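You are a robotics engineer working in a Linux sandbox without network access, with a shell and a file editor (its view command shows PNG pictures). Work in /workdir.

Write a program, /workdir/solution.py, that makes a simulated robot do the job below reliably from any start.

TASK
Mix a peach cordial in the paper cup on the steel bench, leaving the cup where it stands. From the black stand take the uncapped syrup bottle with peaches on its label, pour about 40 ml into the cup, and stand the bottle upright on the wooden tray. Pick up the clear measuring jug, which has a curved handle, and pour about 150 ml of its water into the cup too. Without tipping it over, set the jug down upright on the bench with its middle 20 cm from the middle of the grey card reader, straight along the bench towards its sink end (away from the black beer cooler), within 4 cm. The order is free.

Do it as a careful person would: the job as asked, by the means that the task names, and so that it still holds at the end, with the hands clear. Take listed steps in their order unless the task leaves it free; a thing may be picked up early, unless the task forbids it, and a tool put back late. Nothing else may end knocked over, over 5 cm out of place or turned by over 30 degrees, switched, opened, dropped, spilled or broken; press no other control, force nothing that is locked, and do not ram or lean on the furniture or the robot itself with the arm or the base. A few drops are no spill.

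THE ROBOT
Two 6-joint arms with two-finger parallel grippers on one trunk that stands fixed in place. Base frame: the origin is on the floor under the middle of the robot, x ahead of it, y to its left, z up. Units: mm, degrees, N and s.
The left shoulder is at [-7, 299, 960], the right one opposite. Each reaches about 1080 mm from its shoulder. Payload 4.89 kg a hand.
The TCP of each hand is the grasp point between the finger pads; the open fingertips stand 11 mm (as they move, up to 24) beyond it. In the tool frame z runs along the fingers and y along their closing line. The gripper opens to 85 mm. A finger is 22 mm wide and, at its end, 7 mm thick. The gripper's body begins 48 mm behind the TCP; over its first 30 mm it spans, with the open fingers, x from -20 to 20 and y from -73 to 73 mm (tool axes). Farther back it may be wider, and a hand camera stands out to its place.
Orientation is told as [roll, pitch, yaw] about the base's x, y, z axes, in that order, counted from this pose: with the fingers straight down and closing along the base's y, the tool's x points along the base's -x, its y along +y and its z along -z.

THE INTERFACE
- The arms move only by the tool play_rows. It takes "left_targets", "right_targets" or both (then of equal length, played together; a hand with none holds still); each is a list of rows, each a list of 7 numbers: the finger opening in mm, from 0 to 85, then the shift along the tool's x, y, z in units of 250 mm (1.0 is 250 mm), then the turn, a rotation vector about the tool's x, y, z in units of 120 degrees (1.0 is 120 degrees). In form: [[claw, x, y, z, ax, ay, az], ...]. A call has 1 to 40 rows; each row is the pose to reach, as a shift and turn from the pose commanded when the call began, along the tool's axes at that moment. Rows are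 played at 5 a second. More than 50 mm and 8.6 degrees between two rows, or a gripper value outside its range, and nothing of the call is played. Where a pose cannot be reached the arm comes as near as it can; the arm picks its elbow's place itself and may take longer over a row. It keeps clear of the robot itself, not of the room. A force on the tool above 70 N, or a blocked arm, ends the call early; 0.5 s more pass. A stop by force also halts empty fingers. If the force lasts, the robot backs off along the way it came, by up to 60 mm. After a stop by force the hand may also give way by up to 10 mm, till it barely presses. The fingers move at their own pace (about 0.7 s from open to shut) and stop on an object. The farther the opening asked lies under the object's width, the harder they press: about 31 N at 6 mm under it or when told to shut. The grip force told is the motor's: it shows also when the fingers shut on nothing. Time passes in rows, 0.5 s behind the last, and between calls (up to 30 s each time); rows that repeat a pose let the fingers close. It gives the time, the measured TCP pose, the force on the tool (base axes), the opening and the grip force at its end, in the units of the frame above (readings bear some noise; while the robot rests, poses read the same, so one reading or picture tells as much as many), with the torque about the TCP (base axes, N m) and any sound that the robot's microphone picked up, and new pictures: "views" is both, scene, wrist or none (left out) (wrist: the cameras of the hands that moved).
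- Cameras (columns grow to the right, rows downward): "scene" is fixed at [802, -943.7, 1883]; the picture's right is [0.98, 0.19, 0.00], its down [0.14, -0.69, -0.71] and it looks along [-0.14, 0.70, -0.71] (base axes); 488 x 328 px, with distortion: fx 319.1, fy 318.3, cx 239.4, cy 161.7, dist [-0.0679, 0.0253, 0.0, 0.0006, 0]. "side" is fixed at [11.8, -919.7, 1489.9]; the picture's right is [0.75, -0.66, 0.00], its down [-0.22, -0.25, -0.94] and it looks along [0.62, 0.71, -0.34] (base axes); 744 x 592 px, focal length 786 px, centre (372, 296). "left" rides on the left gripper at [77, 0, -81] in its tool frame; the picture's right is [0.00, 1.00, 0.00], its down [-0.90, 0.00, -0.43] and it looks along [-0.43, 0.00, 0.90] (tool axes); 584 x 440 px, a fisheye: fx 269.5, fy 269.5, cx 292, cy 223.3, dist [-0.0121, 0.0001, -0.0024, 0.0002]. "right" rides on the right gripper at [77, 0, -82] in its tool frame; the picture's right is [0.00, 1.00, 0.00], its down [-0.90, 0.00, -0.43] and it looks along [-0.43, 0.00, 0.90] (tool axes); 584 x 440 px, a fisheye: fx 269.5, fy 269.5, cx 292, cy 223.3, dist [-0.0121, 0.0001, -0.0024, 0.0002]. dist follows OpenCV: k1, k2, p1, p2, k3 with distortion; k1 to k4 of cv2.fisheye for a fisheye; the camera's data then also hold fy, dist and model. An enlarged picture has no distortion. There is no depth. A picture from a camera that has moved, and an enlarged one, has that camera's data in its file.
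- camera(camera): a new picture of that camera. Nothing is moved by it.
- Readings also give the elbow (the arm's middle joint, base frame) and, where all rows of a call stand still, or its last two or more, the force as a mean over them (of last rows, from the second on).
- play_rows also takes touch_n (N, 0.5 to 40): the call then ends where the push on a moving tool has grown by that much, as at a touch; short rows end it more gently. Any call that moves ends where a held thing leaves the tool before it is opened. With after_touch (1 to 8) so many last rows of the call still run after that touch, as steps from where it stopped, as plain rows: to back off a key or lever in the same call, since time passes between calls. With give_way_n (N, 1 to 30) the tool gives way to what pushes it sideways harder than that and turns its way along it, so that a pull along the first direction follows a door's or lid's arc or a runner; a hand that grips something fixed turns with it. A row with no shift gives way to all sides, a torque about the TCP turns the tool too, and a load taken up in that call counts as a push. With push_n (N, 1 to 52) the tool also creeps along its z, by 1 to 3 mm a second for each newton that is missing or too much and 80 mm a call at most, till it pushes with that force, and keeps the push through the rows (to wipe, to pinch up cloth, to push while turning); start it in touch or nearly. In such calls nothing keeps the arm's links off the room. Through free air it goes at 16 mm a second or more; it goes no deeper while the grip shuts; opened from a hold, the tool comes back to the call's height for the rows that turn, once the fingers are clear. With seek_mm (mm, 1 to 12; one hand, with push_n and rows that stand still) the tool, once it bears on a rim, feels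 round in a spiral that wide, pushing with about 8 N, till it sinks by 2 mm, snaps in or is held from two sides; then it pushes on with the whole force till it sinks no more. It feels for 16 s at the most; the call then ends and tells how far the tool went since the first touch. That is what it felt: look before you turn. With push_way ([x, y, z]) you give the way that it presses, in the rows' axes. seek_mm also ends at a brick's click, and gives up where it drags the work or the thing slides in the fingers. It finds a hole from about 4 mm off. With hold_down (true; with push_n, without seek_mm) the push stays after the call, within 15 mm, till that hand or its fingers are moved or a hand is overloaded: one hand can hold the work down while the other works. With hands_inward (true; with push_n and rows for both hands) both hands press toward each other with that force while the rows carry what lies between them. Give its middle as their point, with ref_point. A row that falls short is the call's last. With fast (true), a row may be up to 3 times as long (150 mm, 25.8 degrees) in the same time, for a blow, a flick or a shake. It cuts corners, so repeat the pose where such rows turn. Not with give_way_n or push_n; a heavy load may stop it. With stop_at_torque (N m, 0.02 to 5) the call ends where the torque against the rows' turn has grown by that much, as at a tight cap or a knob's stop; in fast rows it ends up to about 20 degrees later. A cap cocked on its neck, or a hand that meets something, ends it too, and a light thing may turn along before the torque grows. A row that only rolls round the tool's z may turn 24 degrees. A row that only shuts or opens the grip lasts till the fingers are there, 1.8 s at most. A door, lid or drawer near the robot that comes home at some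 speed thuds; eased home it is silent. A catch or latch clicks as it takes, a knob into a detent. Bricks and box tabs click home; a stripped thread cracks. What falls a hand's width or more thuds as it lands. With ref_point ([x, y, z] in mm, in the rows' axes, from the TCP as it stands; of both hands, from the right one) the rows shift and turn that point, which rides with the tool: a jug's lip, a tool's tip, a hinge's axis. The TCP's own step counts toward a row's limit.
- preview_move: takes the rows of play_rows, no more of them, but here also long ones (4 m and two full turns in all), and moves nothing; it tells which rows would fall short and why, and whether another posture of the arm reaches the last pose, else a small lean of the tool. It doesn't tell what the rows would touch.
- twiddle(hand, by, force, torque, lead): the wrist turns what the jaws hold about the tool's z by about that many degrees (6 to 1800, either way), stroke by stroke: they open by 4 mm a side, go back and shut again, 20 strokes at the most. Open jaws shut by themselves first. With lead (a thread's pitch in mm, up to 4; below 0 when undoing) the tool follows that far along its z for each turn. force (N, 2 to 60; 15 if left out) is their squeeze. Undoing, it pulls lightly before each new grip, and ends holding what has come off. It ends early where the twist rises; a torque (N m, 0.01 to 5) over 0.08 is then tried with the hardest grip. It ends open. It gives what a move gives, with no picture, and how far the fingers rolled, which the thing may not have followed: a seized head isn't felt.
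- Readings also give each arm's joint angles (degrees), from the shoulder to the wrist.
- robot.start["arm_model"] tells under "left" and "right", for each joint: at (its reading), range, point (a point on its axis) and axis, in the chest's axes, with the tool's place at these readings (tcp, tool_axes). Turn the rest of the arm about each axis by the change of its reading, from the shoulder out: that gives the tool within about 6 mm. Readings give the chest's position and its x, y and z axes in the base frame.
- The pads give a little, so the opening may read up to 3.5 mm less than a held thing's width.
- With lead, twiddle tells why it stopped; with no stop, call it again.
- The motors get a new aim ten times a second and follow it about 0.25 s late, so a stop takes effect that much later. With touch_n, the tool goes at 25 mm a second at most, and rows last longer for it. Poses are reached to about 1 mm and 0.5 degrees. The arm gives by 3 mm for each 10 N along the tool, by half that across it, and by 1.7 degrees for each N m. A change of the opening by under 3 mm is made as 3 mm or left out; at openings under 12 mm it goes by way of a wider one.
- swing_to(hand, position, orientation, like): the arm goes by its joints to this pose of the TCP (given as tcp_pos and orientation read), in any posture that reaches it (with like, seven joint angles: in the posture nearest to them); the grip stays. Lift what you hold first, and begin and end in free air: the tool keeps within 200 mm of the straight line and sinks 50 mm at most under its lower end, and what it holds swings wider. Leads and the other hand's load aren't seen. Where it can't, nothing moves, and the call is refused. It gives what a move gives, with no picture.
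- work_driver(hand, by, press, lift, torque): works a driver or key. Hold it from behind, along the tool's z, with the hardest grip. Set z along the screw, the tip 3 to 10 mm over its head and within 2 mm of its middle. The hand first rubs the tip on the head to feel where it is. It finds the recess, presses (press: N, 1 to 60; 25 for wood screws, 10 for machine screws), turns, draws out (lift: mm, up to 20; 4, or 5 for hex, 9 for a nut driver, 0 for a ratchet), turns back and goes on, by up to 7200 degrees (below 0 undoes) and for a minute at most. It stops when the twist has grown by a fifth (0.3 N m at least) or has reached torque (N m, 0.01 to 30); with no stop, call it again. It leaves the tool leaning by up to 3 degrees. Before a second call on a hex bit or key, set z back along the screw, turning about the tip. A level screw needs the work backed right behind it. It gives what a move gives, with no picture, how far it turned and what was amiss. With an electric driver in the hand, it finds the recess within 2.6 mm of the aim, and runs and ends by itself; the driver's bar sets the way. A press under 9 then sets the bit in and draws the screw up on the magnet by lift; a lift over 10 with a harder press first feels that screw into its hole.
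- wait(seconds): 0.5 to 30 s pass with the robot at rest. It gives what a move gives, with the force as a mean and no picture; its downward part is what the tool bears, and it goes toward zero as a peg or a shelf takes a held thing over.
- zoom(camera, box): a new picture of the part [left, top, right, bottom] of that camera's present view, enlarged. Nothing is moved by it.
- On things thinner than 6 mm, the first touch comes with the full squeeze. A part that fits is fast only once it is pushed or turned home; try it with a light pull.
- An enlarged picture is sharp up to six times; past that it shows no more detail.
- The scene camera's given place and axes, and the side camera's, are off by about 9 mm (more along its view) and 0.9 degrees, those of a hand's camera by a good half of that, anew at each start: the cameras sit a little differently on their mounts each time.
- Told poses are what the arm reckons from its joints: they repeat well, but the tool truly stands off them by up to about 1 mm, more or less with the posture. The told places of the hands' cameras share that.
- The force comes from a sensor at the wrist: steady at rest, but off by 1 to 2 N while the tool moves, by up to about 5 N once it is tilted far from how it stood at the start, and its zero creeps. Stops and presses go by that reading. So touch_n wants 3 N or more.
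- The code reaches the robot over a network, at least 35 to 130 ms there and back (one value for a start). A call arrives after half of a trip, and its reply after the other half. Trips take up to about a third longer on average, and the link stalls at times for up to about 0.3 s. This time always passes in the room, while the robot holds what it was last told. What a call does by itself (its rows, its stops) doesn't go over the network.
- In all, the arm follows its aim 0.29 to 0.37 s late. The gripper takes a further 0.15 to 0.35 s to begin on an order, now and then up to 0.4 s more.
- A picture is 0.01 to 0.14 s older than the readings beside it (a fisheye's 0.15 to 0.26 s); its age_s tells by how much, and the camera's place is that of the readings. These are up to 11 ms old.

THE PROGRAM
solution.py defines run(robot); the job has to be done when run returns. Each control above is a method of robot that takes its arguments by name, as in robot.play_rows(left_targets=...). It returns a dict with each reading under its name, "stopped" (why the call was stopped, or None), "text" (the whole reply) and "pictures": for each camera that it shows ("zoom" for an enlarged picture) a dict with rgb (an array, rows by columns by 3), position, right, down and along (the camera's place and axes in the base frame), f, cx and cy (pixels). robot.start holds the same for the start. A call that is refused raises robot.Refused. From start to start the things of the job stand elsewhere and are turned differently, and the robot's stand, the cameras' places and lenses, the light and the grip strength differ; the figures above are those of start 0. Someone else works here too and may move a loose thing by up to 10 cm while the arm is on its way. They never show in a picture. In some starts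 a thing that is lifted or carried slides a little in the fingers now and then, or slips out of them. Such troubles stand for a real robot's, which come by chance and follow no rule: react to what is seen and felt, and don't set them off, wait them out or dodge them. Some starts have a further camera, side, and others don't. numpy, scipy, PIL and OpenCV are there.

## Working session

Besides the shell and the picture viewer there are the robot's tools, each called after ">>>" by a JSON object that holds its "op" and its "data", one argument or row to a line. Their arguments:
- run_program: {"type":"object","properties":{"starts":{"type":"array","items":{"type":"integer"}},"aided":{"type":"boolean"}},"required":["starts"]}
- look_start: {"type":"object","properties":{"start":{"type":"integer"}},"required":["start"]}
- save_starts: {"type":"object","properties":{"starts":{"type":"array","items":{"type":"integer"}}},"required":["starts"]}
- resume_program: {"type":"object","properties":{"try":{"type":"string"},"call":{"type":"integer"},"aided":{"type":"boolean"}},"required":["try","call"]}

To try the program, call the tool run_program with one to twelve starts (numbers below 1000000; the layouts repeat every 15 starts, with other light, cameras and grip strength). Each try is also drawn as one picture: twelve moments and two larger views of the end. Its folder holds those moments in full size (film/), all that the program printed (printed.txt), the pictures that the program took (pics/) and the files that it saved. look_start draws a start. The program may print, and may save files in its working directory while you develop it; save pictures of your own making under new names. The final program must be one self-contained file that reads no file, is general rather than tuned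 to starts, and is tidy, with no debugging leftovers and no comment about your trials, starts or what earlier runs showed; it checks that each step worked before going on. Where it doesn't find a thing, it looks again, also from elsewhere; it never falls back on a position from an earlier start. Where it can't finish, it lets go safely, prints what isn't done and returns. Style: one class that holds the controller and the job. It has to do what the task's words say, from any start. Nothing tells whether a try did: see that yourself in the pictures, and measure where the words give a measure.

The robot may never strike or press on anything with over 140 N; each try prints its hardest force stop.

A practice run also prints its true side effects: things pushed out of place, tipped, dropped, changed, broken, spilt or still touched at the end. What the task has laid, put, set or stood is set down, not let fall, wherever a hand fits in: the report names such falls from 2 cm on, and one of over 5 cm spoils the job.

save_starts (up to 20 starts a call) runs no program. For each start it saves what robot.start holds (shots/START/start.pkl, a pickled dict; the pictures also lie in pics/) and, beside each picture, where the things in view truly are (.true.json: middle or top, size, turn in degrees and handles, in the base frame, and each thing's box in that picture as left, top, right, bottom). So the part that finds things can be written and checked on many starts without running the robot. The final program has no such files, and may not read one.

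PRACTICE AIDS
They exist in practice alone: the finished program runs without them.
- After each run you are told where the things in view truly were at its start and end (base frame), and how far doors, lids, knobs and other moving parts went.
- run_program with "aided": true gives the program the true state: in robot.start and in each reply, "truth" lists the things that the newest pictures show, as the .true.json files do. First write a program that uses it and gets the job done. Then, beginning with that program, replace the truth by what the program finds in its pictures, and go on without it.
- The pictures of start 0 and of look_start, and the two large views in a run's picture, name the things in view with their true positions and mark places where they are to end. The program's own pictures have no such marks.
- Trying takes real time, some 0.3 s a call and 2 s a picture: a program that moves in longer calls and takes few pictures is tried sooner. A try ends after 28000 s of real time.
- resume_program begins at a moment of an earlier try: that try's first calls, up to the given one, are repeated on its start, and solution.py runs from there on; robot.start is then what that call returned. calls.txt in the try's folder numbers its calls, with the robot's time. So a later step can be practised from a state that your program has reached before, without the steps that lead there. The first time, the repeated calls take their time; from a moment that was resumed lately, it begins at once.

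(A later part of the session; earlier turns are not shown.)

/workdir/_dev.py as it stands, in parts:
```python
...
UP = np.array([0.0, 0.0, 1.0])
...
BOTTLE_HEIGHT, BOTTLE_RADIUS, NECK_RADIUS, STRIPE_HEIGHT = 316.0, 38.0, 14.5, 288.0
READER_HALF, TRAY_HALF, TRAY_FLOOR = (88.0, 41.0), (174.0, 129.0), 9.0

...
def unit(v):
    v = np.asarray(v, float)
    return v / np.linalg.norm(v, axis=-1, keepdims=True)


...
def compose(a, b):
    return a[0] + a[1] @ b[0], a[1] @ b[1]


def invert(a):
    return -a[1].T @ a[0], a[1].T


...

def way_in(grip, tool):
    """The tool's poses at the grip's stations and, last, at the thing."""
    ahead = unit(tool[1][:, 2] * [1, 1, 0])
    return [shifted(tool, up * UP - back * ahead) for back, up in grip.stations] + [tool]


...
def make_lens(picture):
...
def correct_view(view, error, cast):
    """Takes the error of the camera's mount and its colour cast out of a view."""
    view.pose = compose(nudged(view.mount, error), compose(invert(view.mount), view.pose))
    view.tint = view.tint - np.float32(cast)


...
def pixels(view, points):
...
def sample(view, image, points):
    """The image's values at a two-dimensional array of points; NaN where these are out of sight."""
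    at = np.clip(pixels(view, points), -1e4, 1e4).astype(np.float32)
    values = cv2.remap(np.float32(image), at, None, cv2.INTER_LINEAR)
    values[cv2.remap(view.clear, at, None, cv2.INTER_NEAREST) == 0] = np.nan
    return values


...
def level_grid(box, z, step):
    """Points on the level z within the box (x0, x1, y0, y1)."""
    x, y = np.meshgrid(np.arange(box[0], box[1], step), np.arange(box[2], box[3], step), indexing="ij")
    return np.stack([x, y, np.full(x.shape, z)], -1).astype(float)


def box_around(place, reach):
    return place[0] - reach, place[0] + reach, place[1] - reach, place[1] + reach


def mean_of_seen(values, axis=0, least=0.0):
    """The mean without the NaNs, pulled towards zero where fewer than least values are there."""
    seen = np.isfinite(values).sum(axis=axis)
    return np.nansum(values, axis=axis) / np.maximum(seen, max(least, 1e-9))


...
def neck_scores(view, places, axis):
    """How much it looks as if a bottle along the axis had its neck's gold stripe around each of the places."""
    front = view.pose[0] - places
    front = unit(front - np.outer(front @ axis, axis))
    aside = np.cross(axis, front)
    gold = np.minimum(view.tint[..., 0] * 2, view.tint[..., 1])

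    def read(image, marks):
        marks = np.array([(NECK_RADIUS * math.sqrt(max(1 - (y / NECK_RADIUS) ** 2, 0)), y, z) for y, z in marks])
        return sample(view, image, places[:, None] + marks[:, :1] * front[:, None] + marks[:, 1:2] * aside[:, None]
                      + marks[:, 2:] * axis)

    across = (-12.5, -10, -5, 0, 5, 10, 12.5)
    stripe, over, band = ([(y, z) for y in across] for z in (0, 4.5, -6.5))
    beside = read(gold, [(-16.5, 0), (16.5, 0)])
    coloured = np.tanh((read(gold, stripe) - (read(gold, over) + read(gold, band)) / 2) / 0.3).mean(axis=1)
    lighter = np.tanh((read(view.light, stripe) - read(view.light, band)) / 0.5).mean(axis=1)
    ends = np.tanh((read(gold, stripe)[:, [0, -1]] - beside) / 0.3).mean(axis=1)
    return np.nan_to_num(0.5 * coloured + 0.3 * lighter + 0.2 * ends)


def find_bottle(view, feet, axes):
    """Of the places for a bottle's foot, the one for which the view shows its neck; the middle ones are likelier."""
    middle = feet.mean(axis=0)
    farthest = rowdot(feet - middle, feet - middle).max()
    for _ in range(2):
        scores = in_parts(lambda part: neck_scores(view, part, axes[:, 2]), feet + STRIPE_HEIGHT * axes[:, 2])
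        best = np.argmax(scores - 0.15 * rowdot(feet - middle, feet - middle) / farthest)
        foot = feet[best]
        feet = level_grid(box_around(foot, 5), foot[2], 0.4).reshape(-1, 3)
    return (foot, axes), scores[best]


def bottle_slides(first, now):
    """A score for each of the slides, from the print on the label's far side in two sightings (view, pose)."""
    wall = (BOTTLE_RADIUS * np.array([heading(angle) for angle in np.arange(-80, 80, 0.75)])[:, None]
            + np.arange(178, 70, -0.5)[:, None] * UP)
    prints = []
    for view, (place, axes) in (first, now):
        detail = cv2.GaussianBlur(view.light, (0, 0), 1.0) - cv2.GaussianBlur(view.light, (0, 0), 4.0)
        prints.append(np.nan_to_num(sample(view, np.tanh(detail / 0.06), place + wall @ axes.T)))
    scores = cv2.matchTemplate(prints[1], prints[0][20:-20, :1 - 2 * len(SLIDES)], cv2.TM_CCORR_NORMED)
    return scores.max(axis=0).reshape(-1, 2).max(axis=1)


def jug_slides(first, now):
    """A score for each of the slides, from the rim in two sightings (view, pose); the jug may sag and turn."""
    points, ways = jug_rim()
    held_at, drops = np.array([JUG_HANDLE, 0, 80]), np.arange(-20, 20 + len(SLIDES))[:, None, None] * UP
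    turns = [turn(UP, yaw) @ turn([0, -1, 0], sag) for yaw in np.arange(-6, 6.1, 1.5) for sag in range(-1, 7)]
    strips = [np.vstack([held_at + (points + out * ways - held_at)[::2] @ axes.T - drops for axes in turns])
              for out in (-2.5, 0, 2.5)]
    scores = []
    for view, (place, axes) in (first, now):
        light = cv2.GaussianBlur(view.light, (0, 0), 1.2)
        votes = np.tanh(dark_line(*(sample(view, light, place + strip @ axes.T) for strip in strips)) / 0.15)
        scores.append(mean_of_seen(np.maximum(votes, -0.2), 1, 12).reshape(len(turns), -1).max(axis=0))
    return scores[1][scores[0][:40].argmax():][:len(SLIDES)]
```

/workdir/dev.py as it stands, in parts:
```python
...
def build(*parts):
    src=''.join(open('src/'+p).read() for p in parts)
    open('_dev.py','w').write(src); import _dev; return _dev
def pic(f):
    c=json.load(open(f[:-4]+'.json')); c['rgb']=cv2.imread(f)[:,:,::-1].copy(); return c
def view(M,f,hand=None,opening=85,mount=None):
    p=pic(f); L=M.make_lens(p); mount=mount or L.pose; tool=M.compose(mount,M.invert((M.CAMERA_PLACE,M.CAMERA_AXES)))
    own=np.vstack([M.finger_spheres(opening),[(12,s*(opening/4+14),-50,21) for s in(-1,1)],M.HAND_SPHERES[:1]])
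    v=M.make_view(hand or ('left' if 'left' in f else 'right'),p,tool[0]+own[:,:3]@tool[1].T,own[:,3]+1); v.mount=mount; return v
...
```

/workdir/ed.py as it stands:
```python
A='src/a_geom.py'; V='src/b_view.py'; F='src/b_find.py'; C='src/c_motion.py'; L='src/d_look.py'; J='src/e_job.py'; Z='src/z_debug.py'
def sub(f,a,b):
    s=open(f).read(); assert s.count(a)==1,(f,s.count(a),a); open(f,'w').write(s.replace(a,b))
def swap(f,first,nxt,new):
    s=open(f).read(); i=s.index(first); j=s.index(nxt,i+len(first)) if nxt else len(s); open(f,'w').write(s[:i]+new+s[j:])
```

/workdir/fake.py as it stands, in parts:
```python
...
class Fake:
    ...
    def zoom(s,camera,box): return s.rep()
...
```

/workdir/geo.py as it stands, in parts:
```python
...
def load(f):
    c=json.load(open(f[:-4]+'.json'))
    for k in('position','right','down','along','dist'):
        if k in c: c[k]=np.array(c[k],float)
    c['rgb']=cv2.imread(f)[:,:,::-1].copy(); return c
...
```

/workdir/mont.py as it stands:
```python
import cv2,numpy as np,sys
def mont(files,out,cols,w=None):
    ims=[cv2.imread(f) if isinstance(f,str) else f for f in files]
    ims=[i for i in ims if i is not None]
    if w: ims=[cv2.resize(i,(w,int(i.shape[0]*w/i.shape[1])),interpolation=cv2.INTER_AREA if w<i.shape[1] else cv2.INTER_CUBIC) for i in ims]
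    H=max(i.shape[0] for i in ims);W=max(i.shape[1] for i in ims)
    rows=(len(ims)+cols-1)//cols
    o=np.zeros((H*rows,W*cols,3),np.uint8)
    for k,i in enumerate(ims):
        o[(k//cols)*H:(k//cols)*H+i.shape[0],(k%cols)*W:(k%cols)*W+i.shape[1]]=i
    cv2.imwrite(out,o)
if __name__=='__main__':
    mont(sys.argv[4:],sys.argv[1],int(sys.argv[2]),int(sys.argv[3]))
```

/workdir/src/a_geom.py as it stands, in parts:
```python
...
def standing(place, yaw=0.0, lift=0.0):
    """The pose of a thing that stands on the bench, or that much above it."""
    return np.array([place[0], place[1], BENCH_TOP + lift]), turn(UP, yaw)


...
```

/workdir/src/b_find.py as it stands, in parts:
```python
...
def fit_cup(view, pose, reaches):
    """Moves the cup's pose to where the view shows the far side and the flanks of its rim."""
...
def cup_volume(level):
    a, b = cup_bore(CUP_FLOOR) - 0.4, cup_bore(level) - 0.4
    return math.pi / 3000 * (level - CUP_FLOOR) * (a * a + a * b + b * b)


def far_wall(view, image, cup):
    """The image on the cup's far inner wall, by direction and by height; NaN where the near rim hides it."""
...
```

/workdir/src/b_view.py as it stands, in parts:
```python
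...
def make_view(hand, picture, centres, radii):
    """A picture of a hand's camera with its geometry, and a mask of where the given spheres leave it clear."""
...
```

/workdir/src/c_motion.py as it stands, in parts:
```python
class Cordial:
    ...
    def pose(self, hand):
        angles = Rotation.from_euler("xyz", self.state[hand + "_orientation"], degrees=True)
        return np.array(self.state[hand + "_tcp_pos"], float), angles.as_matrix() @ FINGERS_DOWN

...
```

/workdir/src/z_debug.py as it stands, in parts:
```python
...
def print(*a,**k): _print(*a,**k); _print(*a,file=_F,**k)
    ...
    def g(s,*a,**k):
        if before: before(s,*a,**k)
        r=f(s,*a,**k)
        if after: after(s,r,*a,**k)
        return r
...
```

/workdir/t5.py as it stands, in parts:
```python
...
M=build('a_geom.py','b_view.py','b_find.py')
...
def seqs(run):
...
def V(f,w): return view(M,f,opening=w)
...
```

```bash
cd /workdir && python - <<'EOF'
from ed import *
swap(F,'def bottle_slides','def jug_slides','''def outline_scores(view, places, axes):
    """How well the view's edges run along the outline of a bottle at each of the poses, and not just outside it."""
    light = cv2.GaussianBlur(view.light, (0, 0), 0.9)
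    slope = (cv2.Sobel(light, -1, 1, 0) + 1j * cv2.Sobel(light, -1, 0, 1)) / 8
    grain = slope ** 2 / (np.abs(slope) ** 2 + 0.012 ** 2)
    grain = cv2.GaussianBlur(np.dstack([grain.real, grain.imag]), (0, 0), 1.3)
    z = np.arange(110.0, 272, 3)
    radii = np.interp(z, *BOTTLE_PROFILE)
    eye = ((view.pose[0] - places)[:, None] @ axes).transpose(2, 0, 1)
    aside = np.arccos(np.clip((radii - np.gradient(radii, z) * (z - eye[2])) / np.hypot(*eye[:2]), -1, 1))
    votes = []
    for way in np.arctan2(eye[1], eye[0]) + [aside, -aside]:
        on, outside = (places[:, None] + np.stack([r * np.cos(way), r * np.sin(way), z + 0 * way], -1)
                       @ axes.transpose(0, 2, 1) for r in (radii - 0.5, radii + 1.8))
        along = unit(np.gradient(pixels(view, on), axis=1)) @ [1, 1j]
        votes.append(-((sample(view, grain, on) - 0.7 * sample(view, grain, outside)) @ [1, -1j] * along ** 2).real)
    return mean_of_seen(np.hstack(votes), 1, 25)


def bottle_slip(view, pose, held_at, *ranges):
    """Of the slips (x, y, slide, pivot) in the ranges, the one that a held bottle's outline shows, and its score."""
    slips = np.array(list(itertools.product(*ranges)), float)
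    places, axes = slipped(pose, held_at, slips)
    return slips, outline_scores(view, places, axes)


''')
sub(A,'READER_HALF, TRAY','BOTTLE_PROFILE = [(188, 203, 215.5, 230, 242, 274, 316), (38, 35.6, 30, 21, 17.2, 14.5, 12.8)]\nREADER_HALF, TRAY')
sub(A,'def way_in(','''def slipped(pose, held_at, slips):
    """A held thing's places and axes after each slip: shifts along its x and y, a slide down, a pivot in the fingers."""
    turns = Rotation.from_rotvec(slips[:, 3:] * [0, 1, 0], degrees=True).as_matrix()
    places = (held_at + slips[:, :3] * [1, 1, 0]) - (turns @ (held_at + slips[:, 2:3] * UP)[:, :, None])[:, :, 0]
    return pose[0] + places @ pose[1].T, pose[1] @ turns


def way_in(''')
EOF
cat > t15.py <<'EOF'
import sys; A=sys.argv[1:]; sys.argv=['x']
from t5 import *
import time,re
MO=pickle.load(open('v/mounts.pkl','rb'))
def CV(run,f,w):
    v=V(f,w); M.correct_view(v,MO[run][0][v.hand],[0,0]); return v
def held(run):
    calls=[l.split() for l in open(f'runs/{run}/calls.txt') if l[0].isdigit()]
    cams=[c for c in calls if c[3]=='camera']; files=[f for f in sorted(glob.glob(f'runs/{run}/pics/*_[lr]*.png')) if '/000_' not in f]
    lg=f'runs/{run}/log.txt'; txt=open(lg if os.path.exists(lg) else f'runs/{run}/printed.txt').read()
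    rel=[float(t) for t in re.findall(r'\[(\d+)\] release',txt)]
    for q in seqs(run):
        t0=float(q['items'][0][0]); t1=min([t for t in rel if t>t0]+[1e9]); it=[]
        for c,f in zip(cams,files):
            if t0<=float(c[1])<t1 and f[-8:]==q['hand']:
                L=M.make_lens(pic(f)); it.append((c[1],f,M.compose(L.pose,M.invert((M.CAMERA_PLACE,M.CAMERA_AXES)))))
        q['items']=it; yield q
if __name__=='__main__':
  for run in A or sorted(MO):
    for q in held(run):
        if q['name']=='jug': continue
        w=31 if 'left' in q['hand'] else 75; o=[]; t0=time.time(); g=q['g']; at=M.invert(g.in_tool)[0]
        for i,(t,f,tool) in enumerate(q['items']):
            v=CV(run,f,w); P=M.compose(tool,g.in_tool)
            if i==0:
                X,S=M.bottle_slip(v,P,at,np.arange(-9,9.1,.6),np.arange(-3,3.1,.6),np.arange(-7,5),[0]); x0=x=X[S.argmax()]; o.append('%.0f,%.0f,%.0f(%.0f)'%(*x[:3],S.max()*100)); continue
            X,S=M.bottle_slip(v,P,at,x0[:1],x0[1]+np.array([-1,0,1]),x0[2]+np.arange(0,60,1.5),np.arange(-18,18.1,1)); x=X[S.argmax()]
            o.append(('T' if P[1][2,2]<.9 else '')+'%.0f,%.0f(%.0f)'%(x[2]-x0[2],x[3],S.max()*100))
        print(run[2]+run[9:],w,*o,flush=True)
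  print((time.time()-t0)/len(o))
EOF
OMP_NUM_THREADS=1 timeout 570 python t15.py
```

```text
010 31 -5,2,-3(60) 0,0(57) 0,0(73) 0,-1(55) 2,0(55) 0,0(66)
010 75 1,-1,-1(69) 0,1(64) 0,0(60) 0,0(70) 2,-1(65) 0,0(74) 0,0(73) 2,-1(72)
013 31 -7,0,-4(63) 0,0(58) 0,0(51) 0,0(41) 0,0(75) 4,0(52) 6,1(50) 4,1(62) 6,1(59)
013 75 -1,-1,-2(70) 0,0(71) 2,-1(68) 0,1(56) 0,0(72) 2,-2(67) 6,-2(74) 4,0(82) 8,-2(68) 8,-2(64) 8,-3(63) 9,-3(64) 9,-3(63) 9,-2(71)
02 31 -2,1,-3(68) 0,1(57) 0,0(65) 0,1(59) 0,0(55)
02 75 4,0,-3(55) 2,-1(49) 3,-2(62) 4,-3(66) 4,-4(60) 4,-4(67) 4,-4(61) 4,-4(75) 4,-4(70) 4,-3(66)
04 31 -6,1,-4(67) 0,0(62)
06 31 -6,0,-1(69) 0,0(63) 0,0(38) 0,0(64) 0,0(59)
06 75 -1,-2,-1(60) 0,0(53) 4,-1(64) 4,0(69) 6,1(76) 10,-6(48) 4,1(53) 8,-1(53) 6,-1(56) 6,-1(68) 8,-1(68) 8,-2(70) 8,-2(70)
07 31 -4,0,-3(66) 0,0(65) 0,0(59) 0,0(63) 3,1(64) 3,1(77)
07 75 -0,-1,-2(65) 22,1(59)
07 75 -1,-1,-2(72) 0,0(71) 0,2(64) 2,-1(68) 0,2(70) 0,0(76) 0,0(72) 2,0(78) 0,0(68) 0,0(65) 0,0(65)
08 31 -3,1,-2(73) 0,0(67) 0,0(51) 0,0(61) 0,0(68) 0,0(68) 0,0(63)
08 75 -3,-2,-2(61) 0,0(58) 2,-1(58) 2,0(59) 0,1(57) 0,1(73) 0,0(67) 0,0(67) 0,0(73)
09 31 -5,1,-3(63) 0,0(61) 0,0(61) 0,0(64) 0,1(73) 0,0(61) 0,0(64) 0,0(54)
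09 75 -5,-1,-3(57) 2,-2(56) 0,0(78) 2,0(64) 2,-1(72) 0,-1(57) 0,-1(49) 3,-3(47) 3,-1(58) 2,-2(70) 0,-1(70) 0,-1(63)
115 31 -2,1,-5(57) 2,1(60) 2,0(68) 2,0(56) 2,0(64) 0,0(64)
115 75 -2,-1,-1(80) 0,0(73) 0,1(67) T0,1(80) T0,0(70) 0,0(62) 2,-1(67) 0,1(73) 0,0(69) 0,0(72) 0,0(71) 0,0(78) 0,1(68) 0,0(76) 0,0(72)
116 31 -5,1,-4(71) 0,-1(66) 2,0(73) 0,3(38) 4,3(44)
116 75 -5,-2,-1(63) 2,-1(66) 0,-1(58) T10,-18(49) T9,-18(51) 10,-18(56) 10,-18(57) 8,-14(58) 9,-14(61) 9,-15(61)
117 31 -8,1,-3(63) 0,2(61) 0,0(65) 0,0(61) 0,0(55)
117 75 -1,-1,-2(63) 0,1(64) 0,1(74) T0,0(67) T0,0(63) 2,0(67) 0,1(69) 0,1(71) 0,0(70) 0,0(77) 0,0(76) 0,0(62) 0,0(67)
118 31 -5,1,-5(73) 0,0(73) 0,0(59) 0,0(64)
118 75 5,-1,-3(61) 0,0(60) 3,2(54) T2,0(61) T0,2(56) 3,-1(63) 3,-1(61) 3,0(71) 3,0(64) 3,-1(71) 3,0(67) 2,1(73) 2,0(74)
120 31 -9,0,-6(69) 0,0(67) 2,0(69) 0,0(68)
120 75 -4,-2,-3(65) 0,0(71) 2,0(74) T2,0(69) T0,1(80) 2,0(69) 0,0(69) 0,1(63) 0,1(71) 0,1(70) 0,0(72)
121 31 -4,0,-5(61) 0,0(61) 0,0(66) 0,0(61) 0,0(65)
121 75 -2,-1,-1(53) 0,-1(39) 0,-1(70) 0,-1(63) 2,-1(77) T0,0(49) T0,0(54) 0,-1(65) 0,-1(68) 0,-1(45) 0,0(52) 0,0(64) 0,-1(64) 0,-1(64) 0,-1(65) 0,0(66)
126 31 -5,-1,-5(61) 0,0(65) 0,0(68) 0,0(67) 0,0(61)
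126 75 -2,-2,-2(75) 0,0(70) 0,1(74) 0,1(64) T2,0(74) T0,1(67) 0,0(59) 0,0(67) 0,0(68) 0,0(70) 0,0(70) 2,-1(66)
127 31 -4,1,-4(70) 0,0(69) 4,1(61) 3,1(66) 4,1(65) 4,1(61)
127 75 -2,-1,-1(75) 0,0(69) 0,-1(61) T0,0(62) T0,0(59) T0,0(60) 4,0(69) 4,-1(61) 10,0(71) 10,-1(72) 18,-1(64)
129 31 -7,1,-5(70) 0,0(66) 0,0(56) 2,0(66)
129 75 -2,-1,-3(61) 0,0(54) 0,0(62) 0,0(63) 0,0(54) T2,0(80) T0,1(75) 2,0(60) 2,0(59) 0,1(65) 2,0(75) 2,0(62) 0,1(67) 0,1(69) 0,1(74) 0,0(70) 2,0(71)
134 31 -6,1,-2(71) 0,0(66) 0,0(69) 0,0(55) 0,0(61) 0,0(63)
134 75 -1,-1,-1(77) 0,-1(75) 2,-1(75) T0,0(67) T2,0(54) 2,-1(75) 3,-2(66) 3,-2(65) 3,-2(61) 2,0(65) 3,-2(75) 3,-2(73) 3,-2(70)
138 31 -7,1,-6(73) 0,0(71) 2,0(69) 2,1(51) 2,2(46) 2,2(46)
138 75 -8,-1,-2(65) 2,0(58) 2,0(65) 0,2(65) 0,2(76) T2,0(63) T2,1(62) 2,1(66) 6,-1(66) 8,-2(67) 6,-2(69) 6,-1(69)
14 31 -2,1,-4(68) 0,0(63) 0,0(56) 2,0(64) 0,0(62) 0,0(64)
14 75 -4,-1,-2(75) 2,0(75) 2,0(78) T2,0(70) T2,0(49) 2,0(60) 2,0(64) 0,1(69) 0,1(69) 0,1(73) 0,1(64) 0,1(71) 2,0(69) 2,-1(65) 2,-1(68)
0.24288088480631512
```

```bash
cd /workdir && cat > t16.py <<'EOF'
from dev import *
from mont import mont
import re
def pourpics(run):
    """per pour: list of (file, logged text)"""
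    txt=open(f'runs/{run}/log.txt').read(); calls=[l.split() for l in open(f'runs/{run}/calls.txt') if l[0].isdigit()]
    zs=[c for c in calls if c[3]=='zoom']; fs=sorted(glob.glob(f'runs/{run}/pics/*zoom.png')); assert len(zs)==len(fs),(len(zs),len(fs))
    parts=re.split(r'\[(\d+)\] way',txt); out=[]
    for t,body in zip(parts[1::2],parts[2::2]):
        R=re.findall(r' (\d+\.\d):(-|\d+)\((\d+)\)',body); F=[(c[1],f) for c,f in zip(zs,fs) if float(c[1])>float(t)+1]
        out.append([(f,float(tt),*r) for (tt,f),r in zip(F,R)])
    return out
if __name__=='__main__':
    P=pourpics('021_start26')[0]; print(P[-5:]); Q=pourpics('021_start16')[0]
    mont([p[0] for p in P[-5:]+Q[-7:-2]],'v/m.png',5,380)
EOF
python t16.py; for s in 15 17 18 20 21 27 29 34 38 4; do grep -m1 -A2 "^ [78]" runs/021_start$s/log.txt | head -2 | tr '\n' ' ' | tr ' ' '\n' | grep : | tail -8 | tr '\n' ' ' | cut -c1-150; echo; done
```

```text
[('runs/021_start26/pics/157_zoom.png', 210.0, '98.8', '0', '20'), ('runs/021_start26/pics/159_zoom.png', 211.1, '99.5', '0', '34'), ('runs/021_start26/pics/161_zoom.png', 212.3, '100.2', '0', '40'), ('runs/021_start26/pics/163_zoom.png', 213.4, '100.9', '50', '51'), ('runs/021_start26/pics/167_zoom.png', 217.7, '91.7', '63', '57')]
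94.5:0(22) 95.2:0(21) 95.9:0(22) 96.6:0(22) 97.3:0(21) 98.0:9(74) 98.3:19(83) 98.2:26(84) 

96.9:0(14) 97.6:0(14) 98.3:0(43) 99.0:13(81) 99.1:20(83) 98.9:26(86) 98.8:32(90) 89.6:40(66) 

98.6:0(11) 99.3:6(60) 99.8:13(68) 99.9:23(73) 99.8:28(77) 99.7:32(75) 99.6:39(77) 90.4:45(62) 

97.4:0(12) 98.1:0(12) 98.8:2(51) 99.4:10(60) 99.7:17(69) 99.7:25(73) 99.5:32(74) 90.3:41(58) 

95.7:0(14) 96.4:0(14) 97.1:0(14) 97.8:0(22) 98.5:15(73) 98.6:22(82) 98.4:31(79) 89.2:42(64) 

97.5:0(14) 98.2:5(56) 98.7:16(62) 98.7:25(70) 89.5:36(62) 97.5:37(59) 97.8:36(76) 98.1:39(77) 

97.1:0(17) 97.8:0(17) 98.5:3(58) 99.1:10(83) 99.4:18(83) 99.4:26(89) 99.2:32(90) 90.0:42(75) 

95.1:0(16) 95.8:0(13) 96.5:0(15) 97.2:0(23) 97.9:11(54) 98.2:21(64) 98.0:31(73) 88.8:42(62) 

98.2:0(38) 98.9:12(60) 99.1:19(69) 99.0:25(68) 98.8:29(72) 98.7:32(69) 98.7:39(75) 89.5:44(59) 

97.9:0(12) 98.6:0(34) 99.3:12(58) 99.4:21(64) 99.2:24(66) 99.2:30(64) 99.1:35(71) 89.9:41(56) 
```

View /workdir/v/m.png

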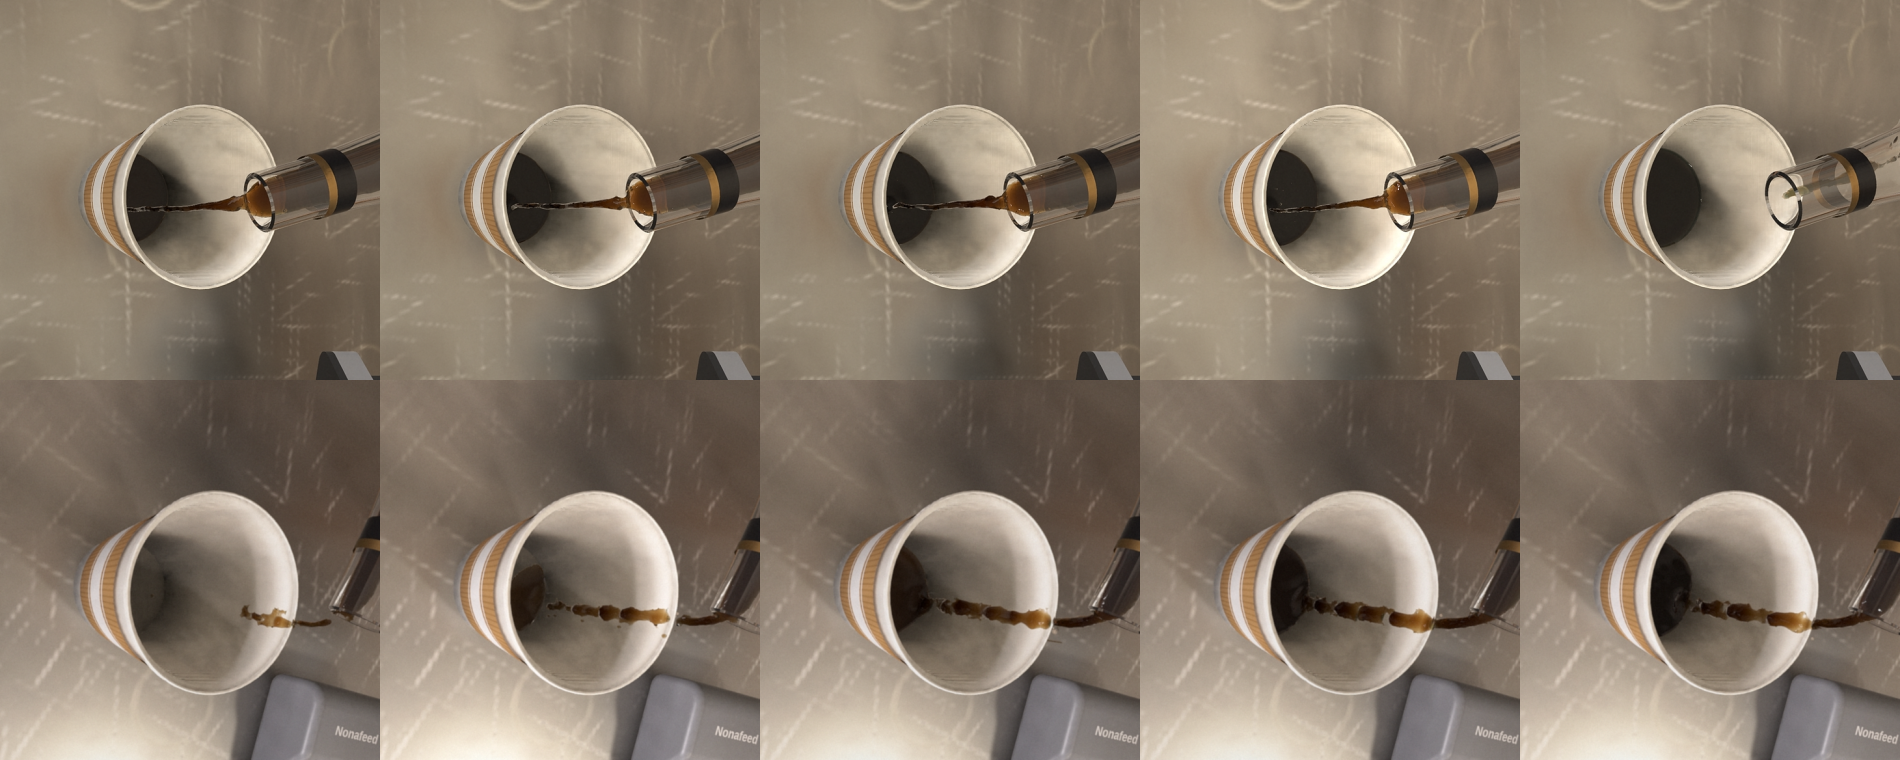

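```bash
cd /workdir && cat > t17.py <<'EOF'
from t16 import *
M=build('a_geom.py','b_view.py','b_find.py')
MO=pickle.load(open('v/mounts.pkl','rb'))
D={}
for run in sorted(r for r in MO if r[:3]=='021'):
    txt=open(f'runs/{run}/printed.txt').read()
    D[run]=[]
    for P in pourpics(run):
        # the left hand stands still: its mount is that of the zoom's position, axes unknown -> only shift matters
        out=[]; cup=None
        for f,t,tilt,vol,cl in P:
            p=pic(f); v=M.make_view('left',p,np.zeros((1,3))+[0,0,-9000],np.ones(1))
            v.pose=(v.pose[0]+v.pose[1]@[0,0,MO[run][0]['left'][2]],v.pose[1])
            if cup is None:
                a=v.pose[1][:,2]; c=v.pose[0]+a*(980-v.pose[0][2])/a[2]; cup=M.standing(c)
                for r in((14,9,5),(5,3,2)): cup,s=M.fit_cup(v,cup,r)
            cup2,s=M.fit_cup(v,cup,(4,2))
            out.append((float(tilt),vol,int(cl),M.far_wall(v,cv2.GaussianBlur(v.light,(0,0),1.0),cup2),s))
        D[run].append(out); print(run,len(out),round(s,2),end='; ')
pickle.dump(D,open('v/walls.pkl','wb'))
EOF
OMP_NUM_THREADS=1 timeout 570 python t17.py; cat > t18.py <<'EOF'
from dev import *
M=build('a_geom.py','b_view.py','b_find.py')
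from scipy import ndimage
D=pickle.load(open('v/walls.pkl','rb')); H=M.WALL_HEIGHTS
def level(wall,lowest,edge):
    rise=(np.roll(wall,-5,axis=1)-np.roll(wall,5,axis=1))[:,5:-5]; heights=H[5:-5]
    shown=ndimage.gaussian_filter1d(M.mean_of_seen(np.tanh(rise/edge),least=15),3)*(heights>lowest)
    near=np.abs(heights-heights[shown.argmax()])<3
    edges=np.nan_to_num(rise[:,near]); edges=edges[edges.max(axis=1)>0.5*np.percentile(edges.max(axis=1),75)]
    if not len(edges): return 2.5,0
    l=np.sort(heights[near][edges.argmax(axis=1)]); return l[len(l)//4:len(l)-len(l)//4].mean(),shown.max()
if __name__=='__main__':
  for run,PP in D.items():
    P=PP[0]; ref=P[0][3]; k=next(i for i,p in enumerate(P) if p[1] not in '0'); print(run)
    for name,fn in (('raw.2',lambda w:level(w,-9,.2)),('dif.2',lambda w:level(w-ref,-9,.2))):
        print('  ',name,' '.join('%.0f(%.0f)'%(M.cup_volume(fn(p[3])[0]),100*fn(p[3])[1]) for p in [P[1]]+P[max(k-5,2):]))
    print('   dark ',' '.join('%.0f'%(100*(np.nanmedian((p[3]-ref)[:,H<2])-np.nanmedian((p[3]-ref)[:,(H>45)]))) for p in [P[1]]+P[max(k-5,2):]))
EOF
python t18.py
```

```text
021_start15 18 0.9; 021_start15 27 0.3; 021_start16 21 0.34; 021_start17 21 0.2; 021_start17 31 0.25; 021_start18 22 0.19; 021_start18 26 0.19; 021_start20 20 0.24; 021_start20 27 0.61; 021_start21 18 0.33; 021_start21 25 0.76; 021_start26 20 0.28; 021_start26 24 0.87; 021_start27 22 0.39; 021_start27 26 0.44; 021_start29 20 0.27; 021_start29 24 0.35; 021_start34 18 0.95; 021_start34 28 0.38; 021_start38 23 0.35; 021_start38 25 0.82; 021_start4 21 0.95; 021_start4 25 0.44; 021_start15
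   raw.2 14(46) 18(47) 18(46) 16(48) 17(48) 16(46) 10(89) 21(92) 29(92) 39(94)
   dif.2 362(4) 18(6) 20(5) 16(7) 271(8) -16(44) 9(84) 21(89) 29(89) 39(89)
   dark  0 1 1 1 1 0 -82 -95 -98 -91
021_start16
   raw.2 201(16) 166(15) 194(16) 196(16) 191(17) 130(22) 160(22) 78(19) 194(22) 195(20)
   dif.2 -6(31) -7(14) 29(2) -7(16) 51(14) 130(19) 60(20) 56(19) 84(18) 127(13)
   dark  1 1 0 1 -0 -1 -1 -1 0 0
021_start17
   raw.2 -3(26) 1(26) 3(26) -3(27) -16(26) -9(24) 5(24) -7(25) 3(23) -3(24) -12(30)
   dif.2 327(13) 331(14) 329(16) 326(18) 332(22) 331(19) 269(21) 332(19) 314(18) 331(18) -14(19)
   dark  -9 -8 -7 -7 -8 -9 1 -2 2 -2 -4
021_start18
   raw.2 94(15) 28(15) 33(15) 28(16) 35(15) 26(15) 27(20) 33(26) 35(28) 36(19) 24(22) 64(21) 100(22)
   dif.2 -1(3) 79(7) 83(5) 24(8) 85(5) 2(12) -0(16) 30(18) -4(20) -14(14) 23(20) 0(18) -4(17)
   dark  2 -2 -1 -2 -0 -4 -48 -50 -71 -79 -81 -88 -81
021_start20
   raw.2 196(14) 194(13) 194(14) 133(13) 192(14) 119(15) 131(20) 129(20) 139(19) 199(17) 122(22) 125(21)
   dif.2 143(2) 140(1) 146(2) 20(3) -15(6) 49(4) 62(11) 122(11) 48(12) 108(13) 77(15) 76(15)
   dark  1 0 0 -0 -0 0 0 -0 -1 -0 -1 -15
021_start21
   raw.2 5(31) 4(31) 1(31) 0(31) 0(31) -3(31) 5(31) -1(31) -5(32) 3(31)
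   dif.2 17(11) 24(3) -2(14) -2(16) -2(15) -4(19) 171(11) -3(18) -6(21) 196(14)
   dark  0 0 -0 -0 -0 0 1 0 1 0
021_start26
   raw.2 263(16) 276(15) 76(13) 76(15) 258(15) 243(14) 273(15) 260(18)
   dif.2 106(5) 105(10) 74(7) 76(7) 58(9) 71(8) 4(9) 36(8)
   dark  -1 1 -6 -11 -8 -22 -31 -31
021_start27
   raw.2 106(14) 106(14) 100(15) 110(14) 119(14) 39(15) 69(15) 63(20) 107(16) 112(16) 112(17) 114(16) 99(15) 110(16)
   dif.2 302(13) 301(13) 302(13) 300(13) 302(13) 3(13) -14(14) 301(15) 68(14) -5(15) -15(15) -16(16) 68(13) -15(18)
   dark  -3 -3 -3 -3 -2 -12 -12 -27 -17 -39 -30 -39 -32 -40
021_start29
   raw.2 49(25) 43(25) 45(25) 37(24) 36(25) 43(25) 57(24) 64(24) 52(24) 52(25) 57(25) 56(25)
   dif.2 356(19) 344(24) 347(24) 334(23) 331(24) 345(23) 354(22) 76(18) 355(19) 355(19) 342(10) 52(12)
   dark  -1 -5 -1 -0 -1 -0 0 1 -0 0 -0 0
021_start34
   raw.2 19(31) 17(35) 18(36) 17(30) 19(35) 6(32) 15(80) 24(90) 34(95) 44(94)
   dif.2 1(41) 1(45) 1(47) 2(47) 1(44) 5(67) 15(70) 25(83) 34(92) 44(89)
   dark  1 1 1 0 0 -45 -63 -68 -75 -60
021_start38
   raw.2 18(14) 4(17) 7(17) 14(17) 11(17) 23(18) 18(17) 24(18) 1(18) 6(18) 24(18) 2(17) 28(17)
   dif.2 46(28) 43(17) 45(25) 46(31) 46(30) 47(31) 46(31) 47(31) -17(2) 44(23) 47(31) 41(9) 47(28)
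   dark  7 35 36 37 39 39 42 44 38 41 44 40 27
021_start4
   raw.2 4(27) 6(28) 5(28) 7(28) 6(27) 6(60) 14(78) 23(86) 26(89) 32(89) 37(92) 43(90)
   dif.2 -9(6) -13(8) 59(6) -13(8) -13(8) 5(40) 14(67) 23(81) 26(86) 32(84) 37(89) 42(87)
   dark  1 1 1 1 1 -26 -26 -35 -27 -32 -32 -25
```

```bash
cd /workdir && python - <<'EOF'
s=open('t17.py').read()
s=s.replace("""                for r in((14,9,5),(5,3,2)): cup,s=M.fit_cup(v,cup,r)""","""                cup,s=max((M.fit_cup(v,M.fit_cup(v,M.standing(c+[i,j,0]),(9,7))[0],(5,3,2)) for i in range(-45,46,15) for j in range(-45,46,15)),key=lambda r:r[1])""")
open('t17.py','w').write(s)
EOF
OMP_NUM_THREADS=1 timeout 570 python t17.py; python t18.py
```

```text
021_start15 18 0.9; 021_start15 27 0.9; 021_start16 21 1.0; 021_start17 21 0.86; 021_start17 31 0.66; 021_start18 22 0.87; 021_start18 26 0.62; 021_start20 20 0.86; 021_start20 27 0.61; 021_start21 18 0.84; 021_start21 25 0.76; 021_start26 20 0.87; 021_start26 24 0.9; 021_start27 22 0.95; 021_start27 26 0.86; 021_start29 20 0.82; 021_start29 24 0.77; 021_start34 18 0.95; 021_start34 28 0.81; 021_start38 23 0.77; 021_start38 25 0.82; 021_start4 21 0.94; 021_start4 25 0.8; 021_start15
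   raw.2 14(46) 18(47) 18(46) 16(48) 17(48) 16(46) 10(89) 21(92) 29(92) 40(94)
   dif.2 362(4) 18(6) 20(5) 17(7) 271(8) -16(44) 10(84) 21(89) 29(90) 40(89)
   dark  0 1 1 1 1 0 -82 -95 -98 -91
021_start16
   raw.2 302(36) 303(37) 302(36) 305(34) -2(62) 4(60) 10(79) 21(87) 27(92) 39(89)
   dif.2 -6(3) -7(3) 34(2) 276(6) -2(71) 0(61) 10(70) 20(80) 28(89) 40(85)
   dark  0 -0 0 0 -38 -62 -66 -71 -69 -75
021_start17
   raw.2 14(30) 16(29) 15(30) 16(30) 15(30) -7(58) 19(85) 25(89) 30(97) 37(98) 44(94)
   dif.2 341(4) 338(7) 338(8) 23(8) 15(7) -7(62) 19(81) 25(84) 30(94) 37(97) 43(91)
   dark  1 1 1 1 2 -47 -78 -76 -81 -83 -80
021_start18
   raw.2 14(29) 12(29) 13(28) 15(28) 13(28) 14(23) 7(87) 14(91) 24(91) 30(96) 33(93) 40(96) 46(91)
   dif.2 312(7) 0(11) 314(8) 310(9) 312(9) 305(11) 7(82) 13(88) 24(88) 30(94) 33(90) 40(94) 46(88)
   dark  -1 -1 -1 -1 0 0 -75 -91 -99 -99 -93 -102 -93
021_start20
   raw.2 12(31) 13(30) 13(29) 12(30) 13(30) 13(29) 2(81) 10(84) 17(91) 25(94) 32(97) 41(91)
   dif.2 300(5) 298(7) 297(7) 298(7) -7(4) 296(11) 0(87) 10(79) 17(85) 25(92) 32(96) 40(87)
   dark  -1 -0 -0 -0 0 0 -61 -81 -84 -87 -88 -82
021_start21
   raw.2 7(33) 8(32) 6(31) 7(31) 9(31) -2(32) 13(91) 20(97) 30(95) 40(95)
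   dif.2 3(9) 292(7) 2(9) 290(6) 293(9) -2(43) 13(89) 20(96) 30(94) 40(94)
   dark  -1 -1 -1 -0 0 -12 -91 -99 -101 -93
021_start26
   raw.2 13(45) 22(42) 18(43) 19(39) 29(57) 39(63) 51(81) 65(89)
   dif.2 323(10) 1(14) 1(81) 1(72) 1(74) 1(76) 1(75) 65(82)
   dark  -1 -0 -34 -36 -37 -37 -37 -37
021_start27
   raw.2 10(32) 20(31) 10(32) 22(31) 11(30) -8(27) 6(81) 17(86) 26(91) 38(92) 38(89) 38(97) 40(97) 44(93)
   dif.2 362(7) 363(8) 364(8) 360(7) -3(7) -7(41) 5(87) 17(79) 26(84) 38(88) 38(84) 38(95) 40(95) 44(90)
   dark  -0 0 0 0 0 -2 -68 -78 -80 -74 -73 -81 -81 -76
021_start29
   raw.2 2(39) 5(35) 4(35) 4(30) 4(35) 5(35) 4(79) 11(94) 18(92) 26(98) 32(99) 43(97)
   dif.2 360(8) 364(8) 365(8) 365(8) 364(7) 85(9) 4(63) 11(90) 18(90) 26(98) 32(98) 43(96)
   dark  0 3 3 4 3 4 -51 -71 -82 -74 -91 -134
021_start34
   raw.2 19(31) 17(35) 18(36) 17(30) 19(35) 6(32) 15(80) 25(90) 34(95) 44(94)
   dif.2 1(41) 2(45) 1(47) 2(48) 1(44) 5(67) 15(70) 25(83) 34(92) 44(89)
   dark  1 1 1 0 0 -45 -63 -68 -75 -60
021_start38
   raw.2 13(29) 13(29) 17(29) 14(28) 19(29) 7(65) 14(92) 22(96) 29(96) 33(96) 36(95) 41(99) 46(94)
   dif.2 314(5) 320(6) 319(6) 319(8) -16(9) 6(60) 14(87) 22(94) 29(95) 33(95) 36(93) 41(98) 46(92)
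   dark  1 2 2 3 3 -56 -78 -85 -86 -86 -89 -88 -86
021_start4
   raw.2 4(27) 5(28) 5(28) 7(28) 6(28) 6(60) 14(78) 23(86) 26(89) 32(89) 37(92) 43(90)
   dif.2 -9(6) -13(8) 60(6) -13(8) -13(8) 5(40) 14(67) 23(81) 26(86) 32(84) 37(89) 43(87)
   dark  1 1 1 1 1 -26 -26 -35 -27 -32 -32 -25
```

```bash
cd /workdir && P=runs/021_start16/pics; python mont.py v/m.png 4 400 $P/233_zoom.png $P/234_zoom.png $P/235_zoom.png $P/251_zoom.png; ls $P | grep -E "^2[3-5].*png" | tr '\n' ' '; grep -E " (27[5-9]|28[0-9]|29[0-2])\." runs/021_start16/calls.txt
```

```text
230_right.png 233_zoom.png 234_zoom.png 235_zoom.png 240_right.png 243_zoom.png 248_right.png 251_zoom.png 256_right.png 259_zoom.png 167 275.4 s play_rows
168 277.5 s play_rows
169 278.6 s wait
170 278.6 s camera
171 281.2 s play_rows
172 282.3 s wait
173 282.3 s zoom
174 282.4 s camera
175 282.6 s zoom
176 285.9 s play_rows
177 286.9 s wait
178 287.0 s camera
179 289.9 s play_rows
180 290.9 s wait
181 290.9 s zoom
182 291.0 s camera
183 291.2 s zoom
```

View /workdir/v/m.png

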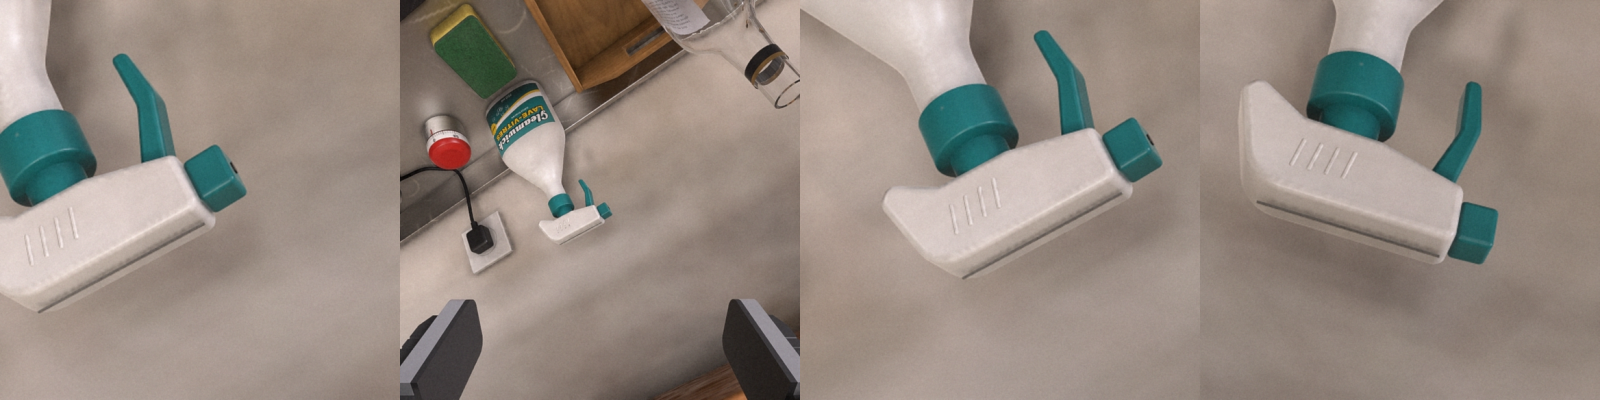

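```bash
cd /workdir && cat > t19.py <<'EOF'
from dev import *
M=build('a_geom.py','b_view.py','b_find.py')
src=open('_dev.py').read(); N={}
exec(src.replace("gold = np.minimum(view.tint[..., 0] * 2, view.tint[..., 1])","gold = np.maximum(np.minimum(view.tint[..., 0] * 2, view.tint[..., 1]), 0.1)"),N)
for d in sorted(glob.glob('runs/021_*')):
    fs=[f for f in sorted(glob.glob(d+'/pics/*_[lr]*.png')) if '/000_' not in f][:8]; V=[view(M,f) for f in fs]
    C={h:np.median(np.vstack([v.tint[v.clear>0] for v in V if v.hand==h]),0) for h in('left','right')}
    o=[]; k=0
    for f in sorted(glob.glob(d+'/pics/*zoom.png')):
        p=pic(f); a=np.array(p['along']); e=np.array(p['position']); far=(1190-e[2])/a[2]
        if not 0<far<700 or far/p['f']*p['rgb'].shape[1]/2>85: continue
        k+=1; v=M.make_view('left',p,np.zeros((1,3))+[0,0,-9000],np.ones(1)); v.tint=v.tint-np.float32(C['left' if k<5 else 'right'])
        feet=M.level_grid(M.box_around(e+a*far,36),902,2.).reshape(-1,3)
        o.append('%.0f>%.0f'%(100*M.find_bottle(v,feet,np.eye(3))[1],100*N['find_bottle'](v,feet,np.eye(3))[1]))
    print(d[9:],C['right']*10,*o)
EOF
OMP_NUM_THREADS=1 timeout 570 python t19.py
```

```text
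start15 [0.9 0.7] 11>9 31>17 18>17 19>17 77>60 0>0 23>27 18>12 14>11 15>8 17>10 15>11 15>9 14>10 15>13 15>10 15>10 16>12 16>13 16>12 15>11 15>12 14>13 17>14 18>15 15>10 82>71 9>19 0>0 16>16 27>17 25>14 24>14 23>14 21>13 21>13 24>10 26>15 20>14 21>13 20>13 19>13 19>13 19>14 17>13 18>15 19>16 18>14 17>14 20>13 18>15 16>16 16>15 14>18 16>17 14>20 19>16 15>10 11>17
start16 [1.  0.7] 29>29 85>70 19>12 19>18 31>20 0>0 15>11 17>10 12>9 15>9 10>10 11>9 14>10 14>10 14>10 14>10 14>10 14>10 11>9 11>10 12>10 12>10 15>10 13>15 17>17 16>15 19>14 18>16 16>14 18>17 0>0 56>21 0>0 80>27 4>6 6>6 34>7 9>7 9>5 34>6 4>2
start17 [1.2 1.4] 18>16 27>17 18>12 0>0 7>1 18>16 19>15 18>15 18>15 18>15 19>16 18>16 17>17 18>15 18>15 26>14 18>16 17>17 18>16 18>16 17>17 22>17 24>20 23>20 24>19 20>19 19>17 12>11 12>13 0>0 8>11 16>12 19>12 18>12 18>12 18>12 18>11 16>12 16>11 15>12 16>12 17>12 15>12 15>12 15>12 17>11 14>12 15>12 16>12 13>11 14>11 13>12 13>11 12>12 12>12 15>12 13>12 15>12 14>11 15>13 13>12 17>12 0>0 11>13
start18 [0.6 0.6] 8>14 32>16 28>28 0>0 19>16 17>16 15>14 15>14 15>14 14>14 17>14 15>14 14>14 14>14 14>14 13>14 14>14 16>14 13>15 14>14 12>14 13>14 13>16 16>17 15>17 17>17 17>16 13>17 16>17 16>16 15>17 26>18 25>21 20>21 21>19 22>19 20>20 20>20 26>21 21>19 20>19 20>20 18>20 18>19 18>18 18>17 18>17 19>17 19>17 20>17 18>16 17>17 18>17 18>16 18>16 18>16 18>16 20>19 15>11 15>13
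start20 [0.3 0.4] 18>16 76>62 20>13 16>16 83>66 0>0 13>12 30>14 15>13 15>13 15>13 15>13 15>13 15>13 14>13 14>13 14>13 15>12 15>13 15>13 15>13 14>13 14>12 15>18 15>19 14>19 14>19 14>13 83>71 17>15 12>10 25>22 15>17 13>14 13>14 14>13 14>13 13>13 14>12 13>11 13>14 13>13 14>12 13>11 14>12 13>13 13>13 14>13 13>14 14>13 13>13 13>13 14>13 15>14 14>14 15>14 14>14 15>14 13>13 16>14 12>16
start21 [1.  0.8] 14>7 14>8 81>68 18>17 19>19 79>65 0>0 27>15 15>18 13>12 11>12 11>12 12>12 11>12 12>12 11>12 12>12 11>12 12>12 11>12 11>12 11>12 11>12 11>14 11>15 13>15 12>12 19>21 16>16 25>20 23>22 17>16 19>15 18>16 18>16 18>16 18>16 18>16 19>16 18>16 18>16 18>16 19>16 17>16 18>16 17>16 19>16 19>17 18>17 18>16 18>16 17>16 18>17 18>17 17>16 19>16 14>12 22>10 22>13
start26 [0.7 1. ] 24>25 18>13 19>20 24>19 82>68 0>0 11>15 12>13 6>9 9>10 7>10 7>11 9>11 9>10 9>11 8>11 8>11 9>11 10>11 9>11 9>11 11>13 13>13 15>15 14>14 16>15 11>12 8>11 83>71 15>14 8>2 14>16 18>14 18>16 19>16 19>15 17>14 19>15 18>15 17>13 17>13 18>14 18>14 21>17 21>17 22>19 23>22 27>22 24>21 25>22 22>21 23>21 23>23 24>24 25>23 28>23 0>0 13>13
start27 [0.4 0.9] 11>14 85>75 82>58 0>0 16>14 9>13 10>11 10>11 10>11 9>11 11>11 10>12 9>11 9>11 10>12 10>12 10>11 10>12 9>11 9>11 10>13 10>13 12>13 12>13 12>13 13>14 12>14 11>13 16>17 18>5 17>15 11>13 14>14 15>11 14>11 15>12 15>12 13>11 16>12 14>14 14>11 14>11 15>12 15>12 14>11 13>11 14>11 15>11 15>11 13>11 14>12 14>12 14>11 13>11 14>13 13>14 13>13 16>15 0>0 16>14
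start29 [0.9 0.9] 10>13 19>16 18>20 18>16 81>68 0>0 0>0 20>14 19>13 19>12 20>13 18>12 19>13 19>12 17>12 18>12 18>12 17>11 18>11 20>12 18>11 18>11 17>13 18>16 20>17 19>17 24>16 20>16 18>24 8>13 10>6 16>9 12>12 11>11 28>11 32>11 12>11 27>11 26>10 29>10 30>11 29>10 29>11 32>10 27>11 30>11 25>10 20>10 27>11 27>11 22>11 22>10 21>11 28>10 24>10 26>11 16>16 9>15
start34 [0.9 1.2] 11>8 31>23 27>28 0>0 14>15 19>16 12>11 14>12 15>12 13>13 14>14 14>14 15>15 17>16 19>17 15>17 16>17 18>18 19>17 18>16 19>18 19>19 20>18 15>12 10>9 19>12 12>14 0>0 51>33 47>30 45>28 44>28 45>28 45>27 45>28 45>28 45>29 45>28 46>28 45>28 45>28 45>28 46>28 45>28 45>28 46>30 46>28 46>29 46>29 45>28 46>26 46>29 46>29 47>28 46>37 47>25 45>32 16>10 18>14
start38 [1.1 1.5] 8>6 28>16 15>20 20>21 17>67 0>0 9>4 18>12 24>17 24>18 24>17 24>17 24>18 22>18 22>15 22>16 21>16 18>14 20>13 18>13 18>13 24>13 26>13 26>20 28>14 27>14 26>14 27>14 25>20 25>18 23>17 12>3 16>13 14>12 17>16 12>10 21>22 30>23 31>23 31>24 32>23 31>23 33>24 32>24 27>22 30>24 32>24 34>24 33>23 32>24 33>24 35>25 32>23 34>23 33>24 33>23 33>24 32>23 32>23 32>24 35>23 12>12 26>13
start4 [1.2 1.5] 8>6 13>15 18>20 16>17 28>17 0>0 15>17 18>14 14>14 19>15 19>16 17>16 17>15 18>16 19>16 20>16 19>17 18>15 22>18 22>18 22>18 22>18 20>18 21>18 22>19 22>19 23>19 22>19 20>15 22>22 12>14 12>11 0>0 59>34 48>32 48>31 47>29 48>29 47>29 49>31 48>29 49>31 48>30 48>31 48>29 49>31 48>30 48>29 48>30 48>29 48>30 49>23 48>28 50>31 49>24 48>31 49>29 48>29 48>34 22>15 15>16
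```

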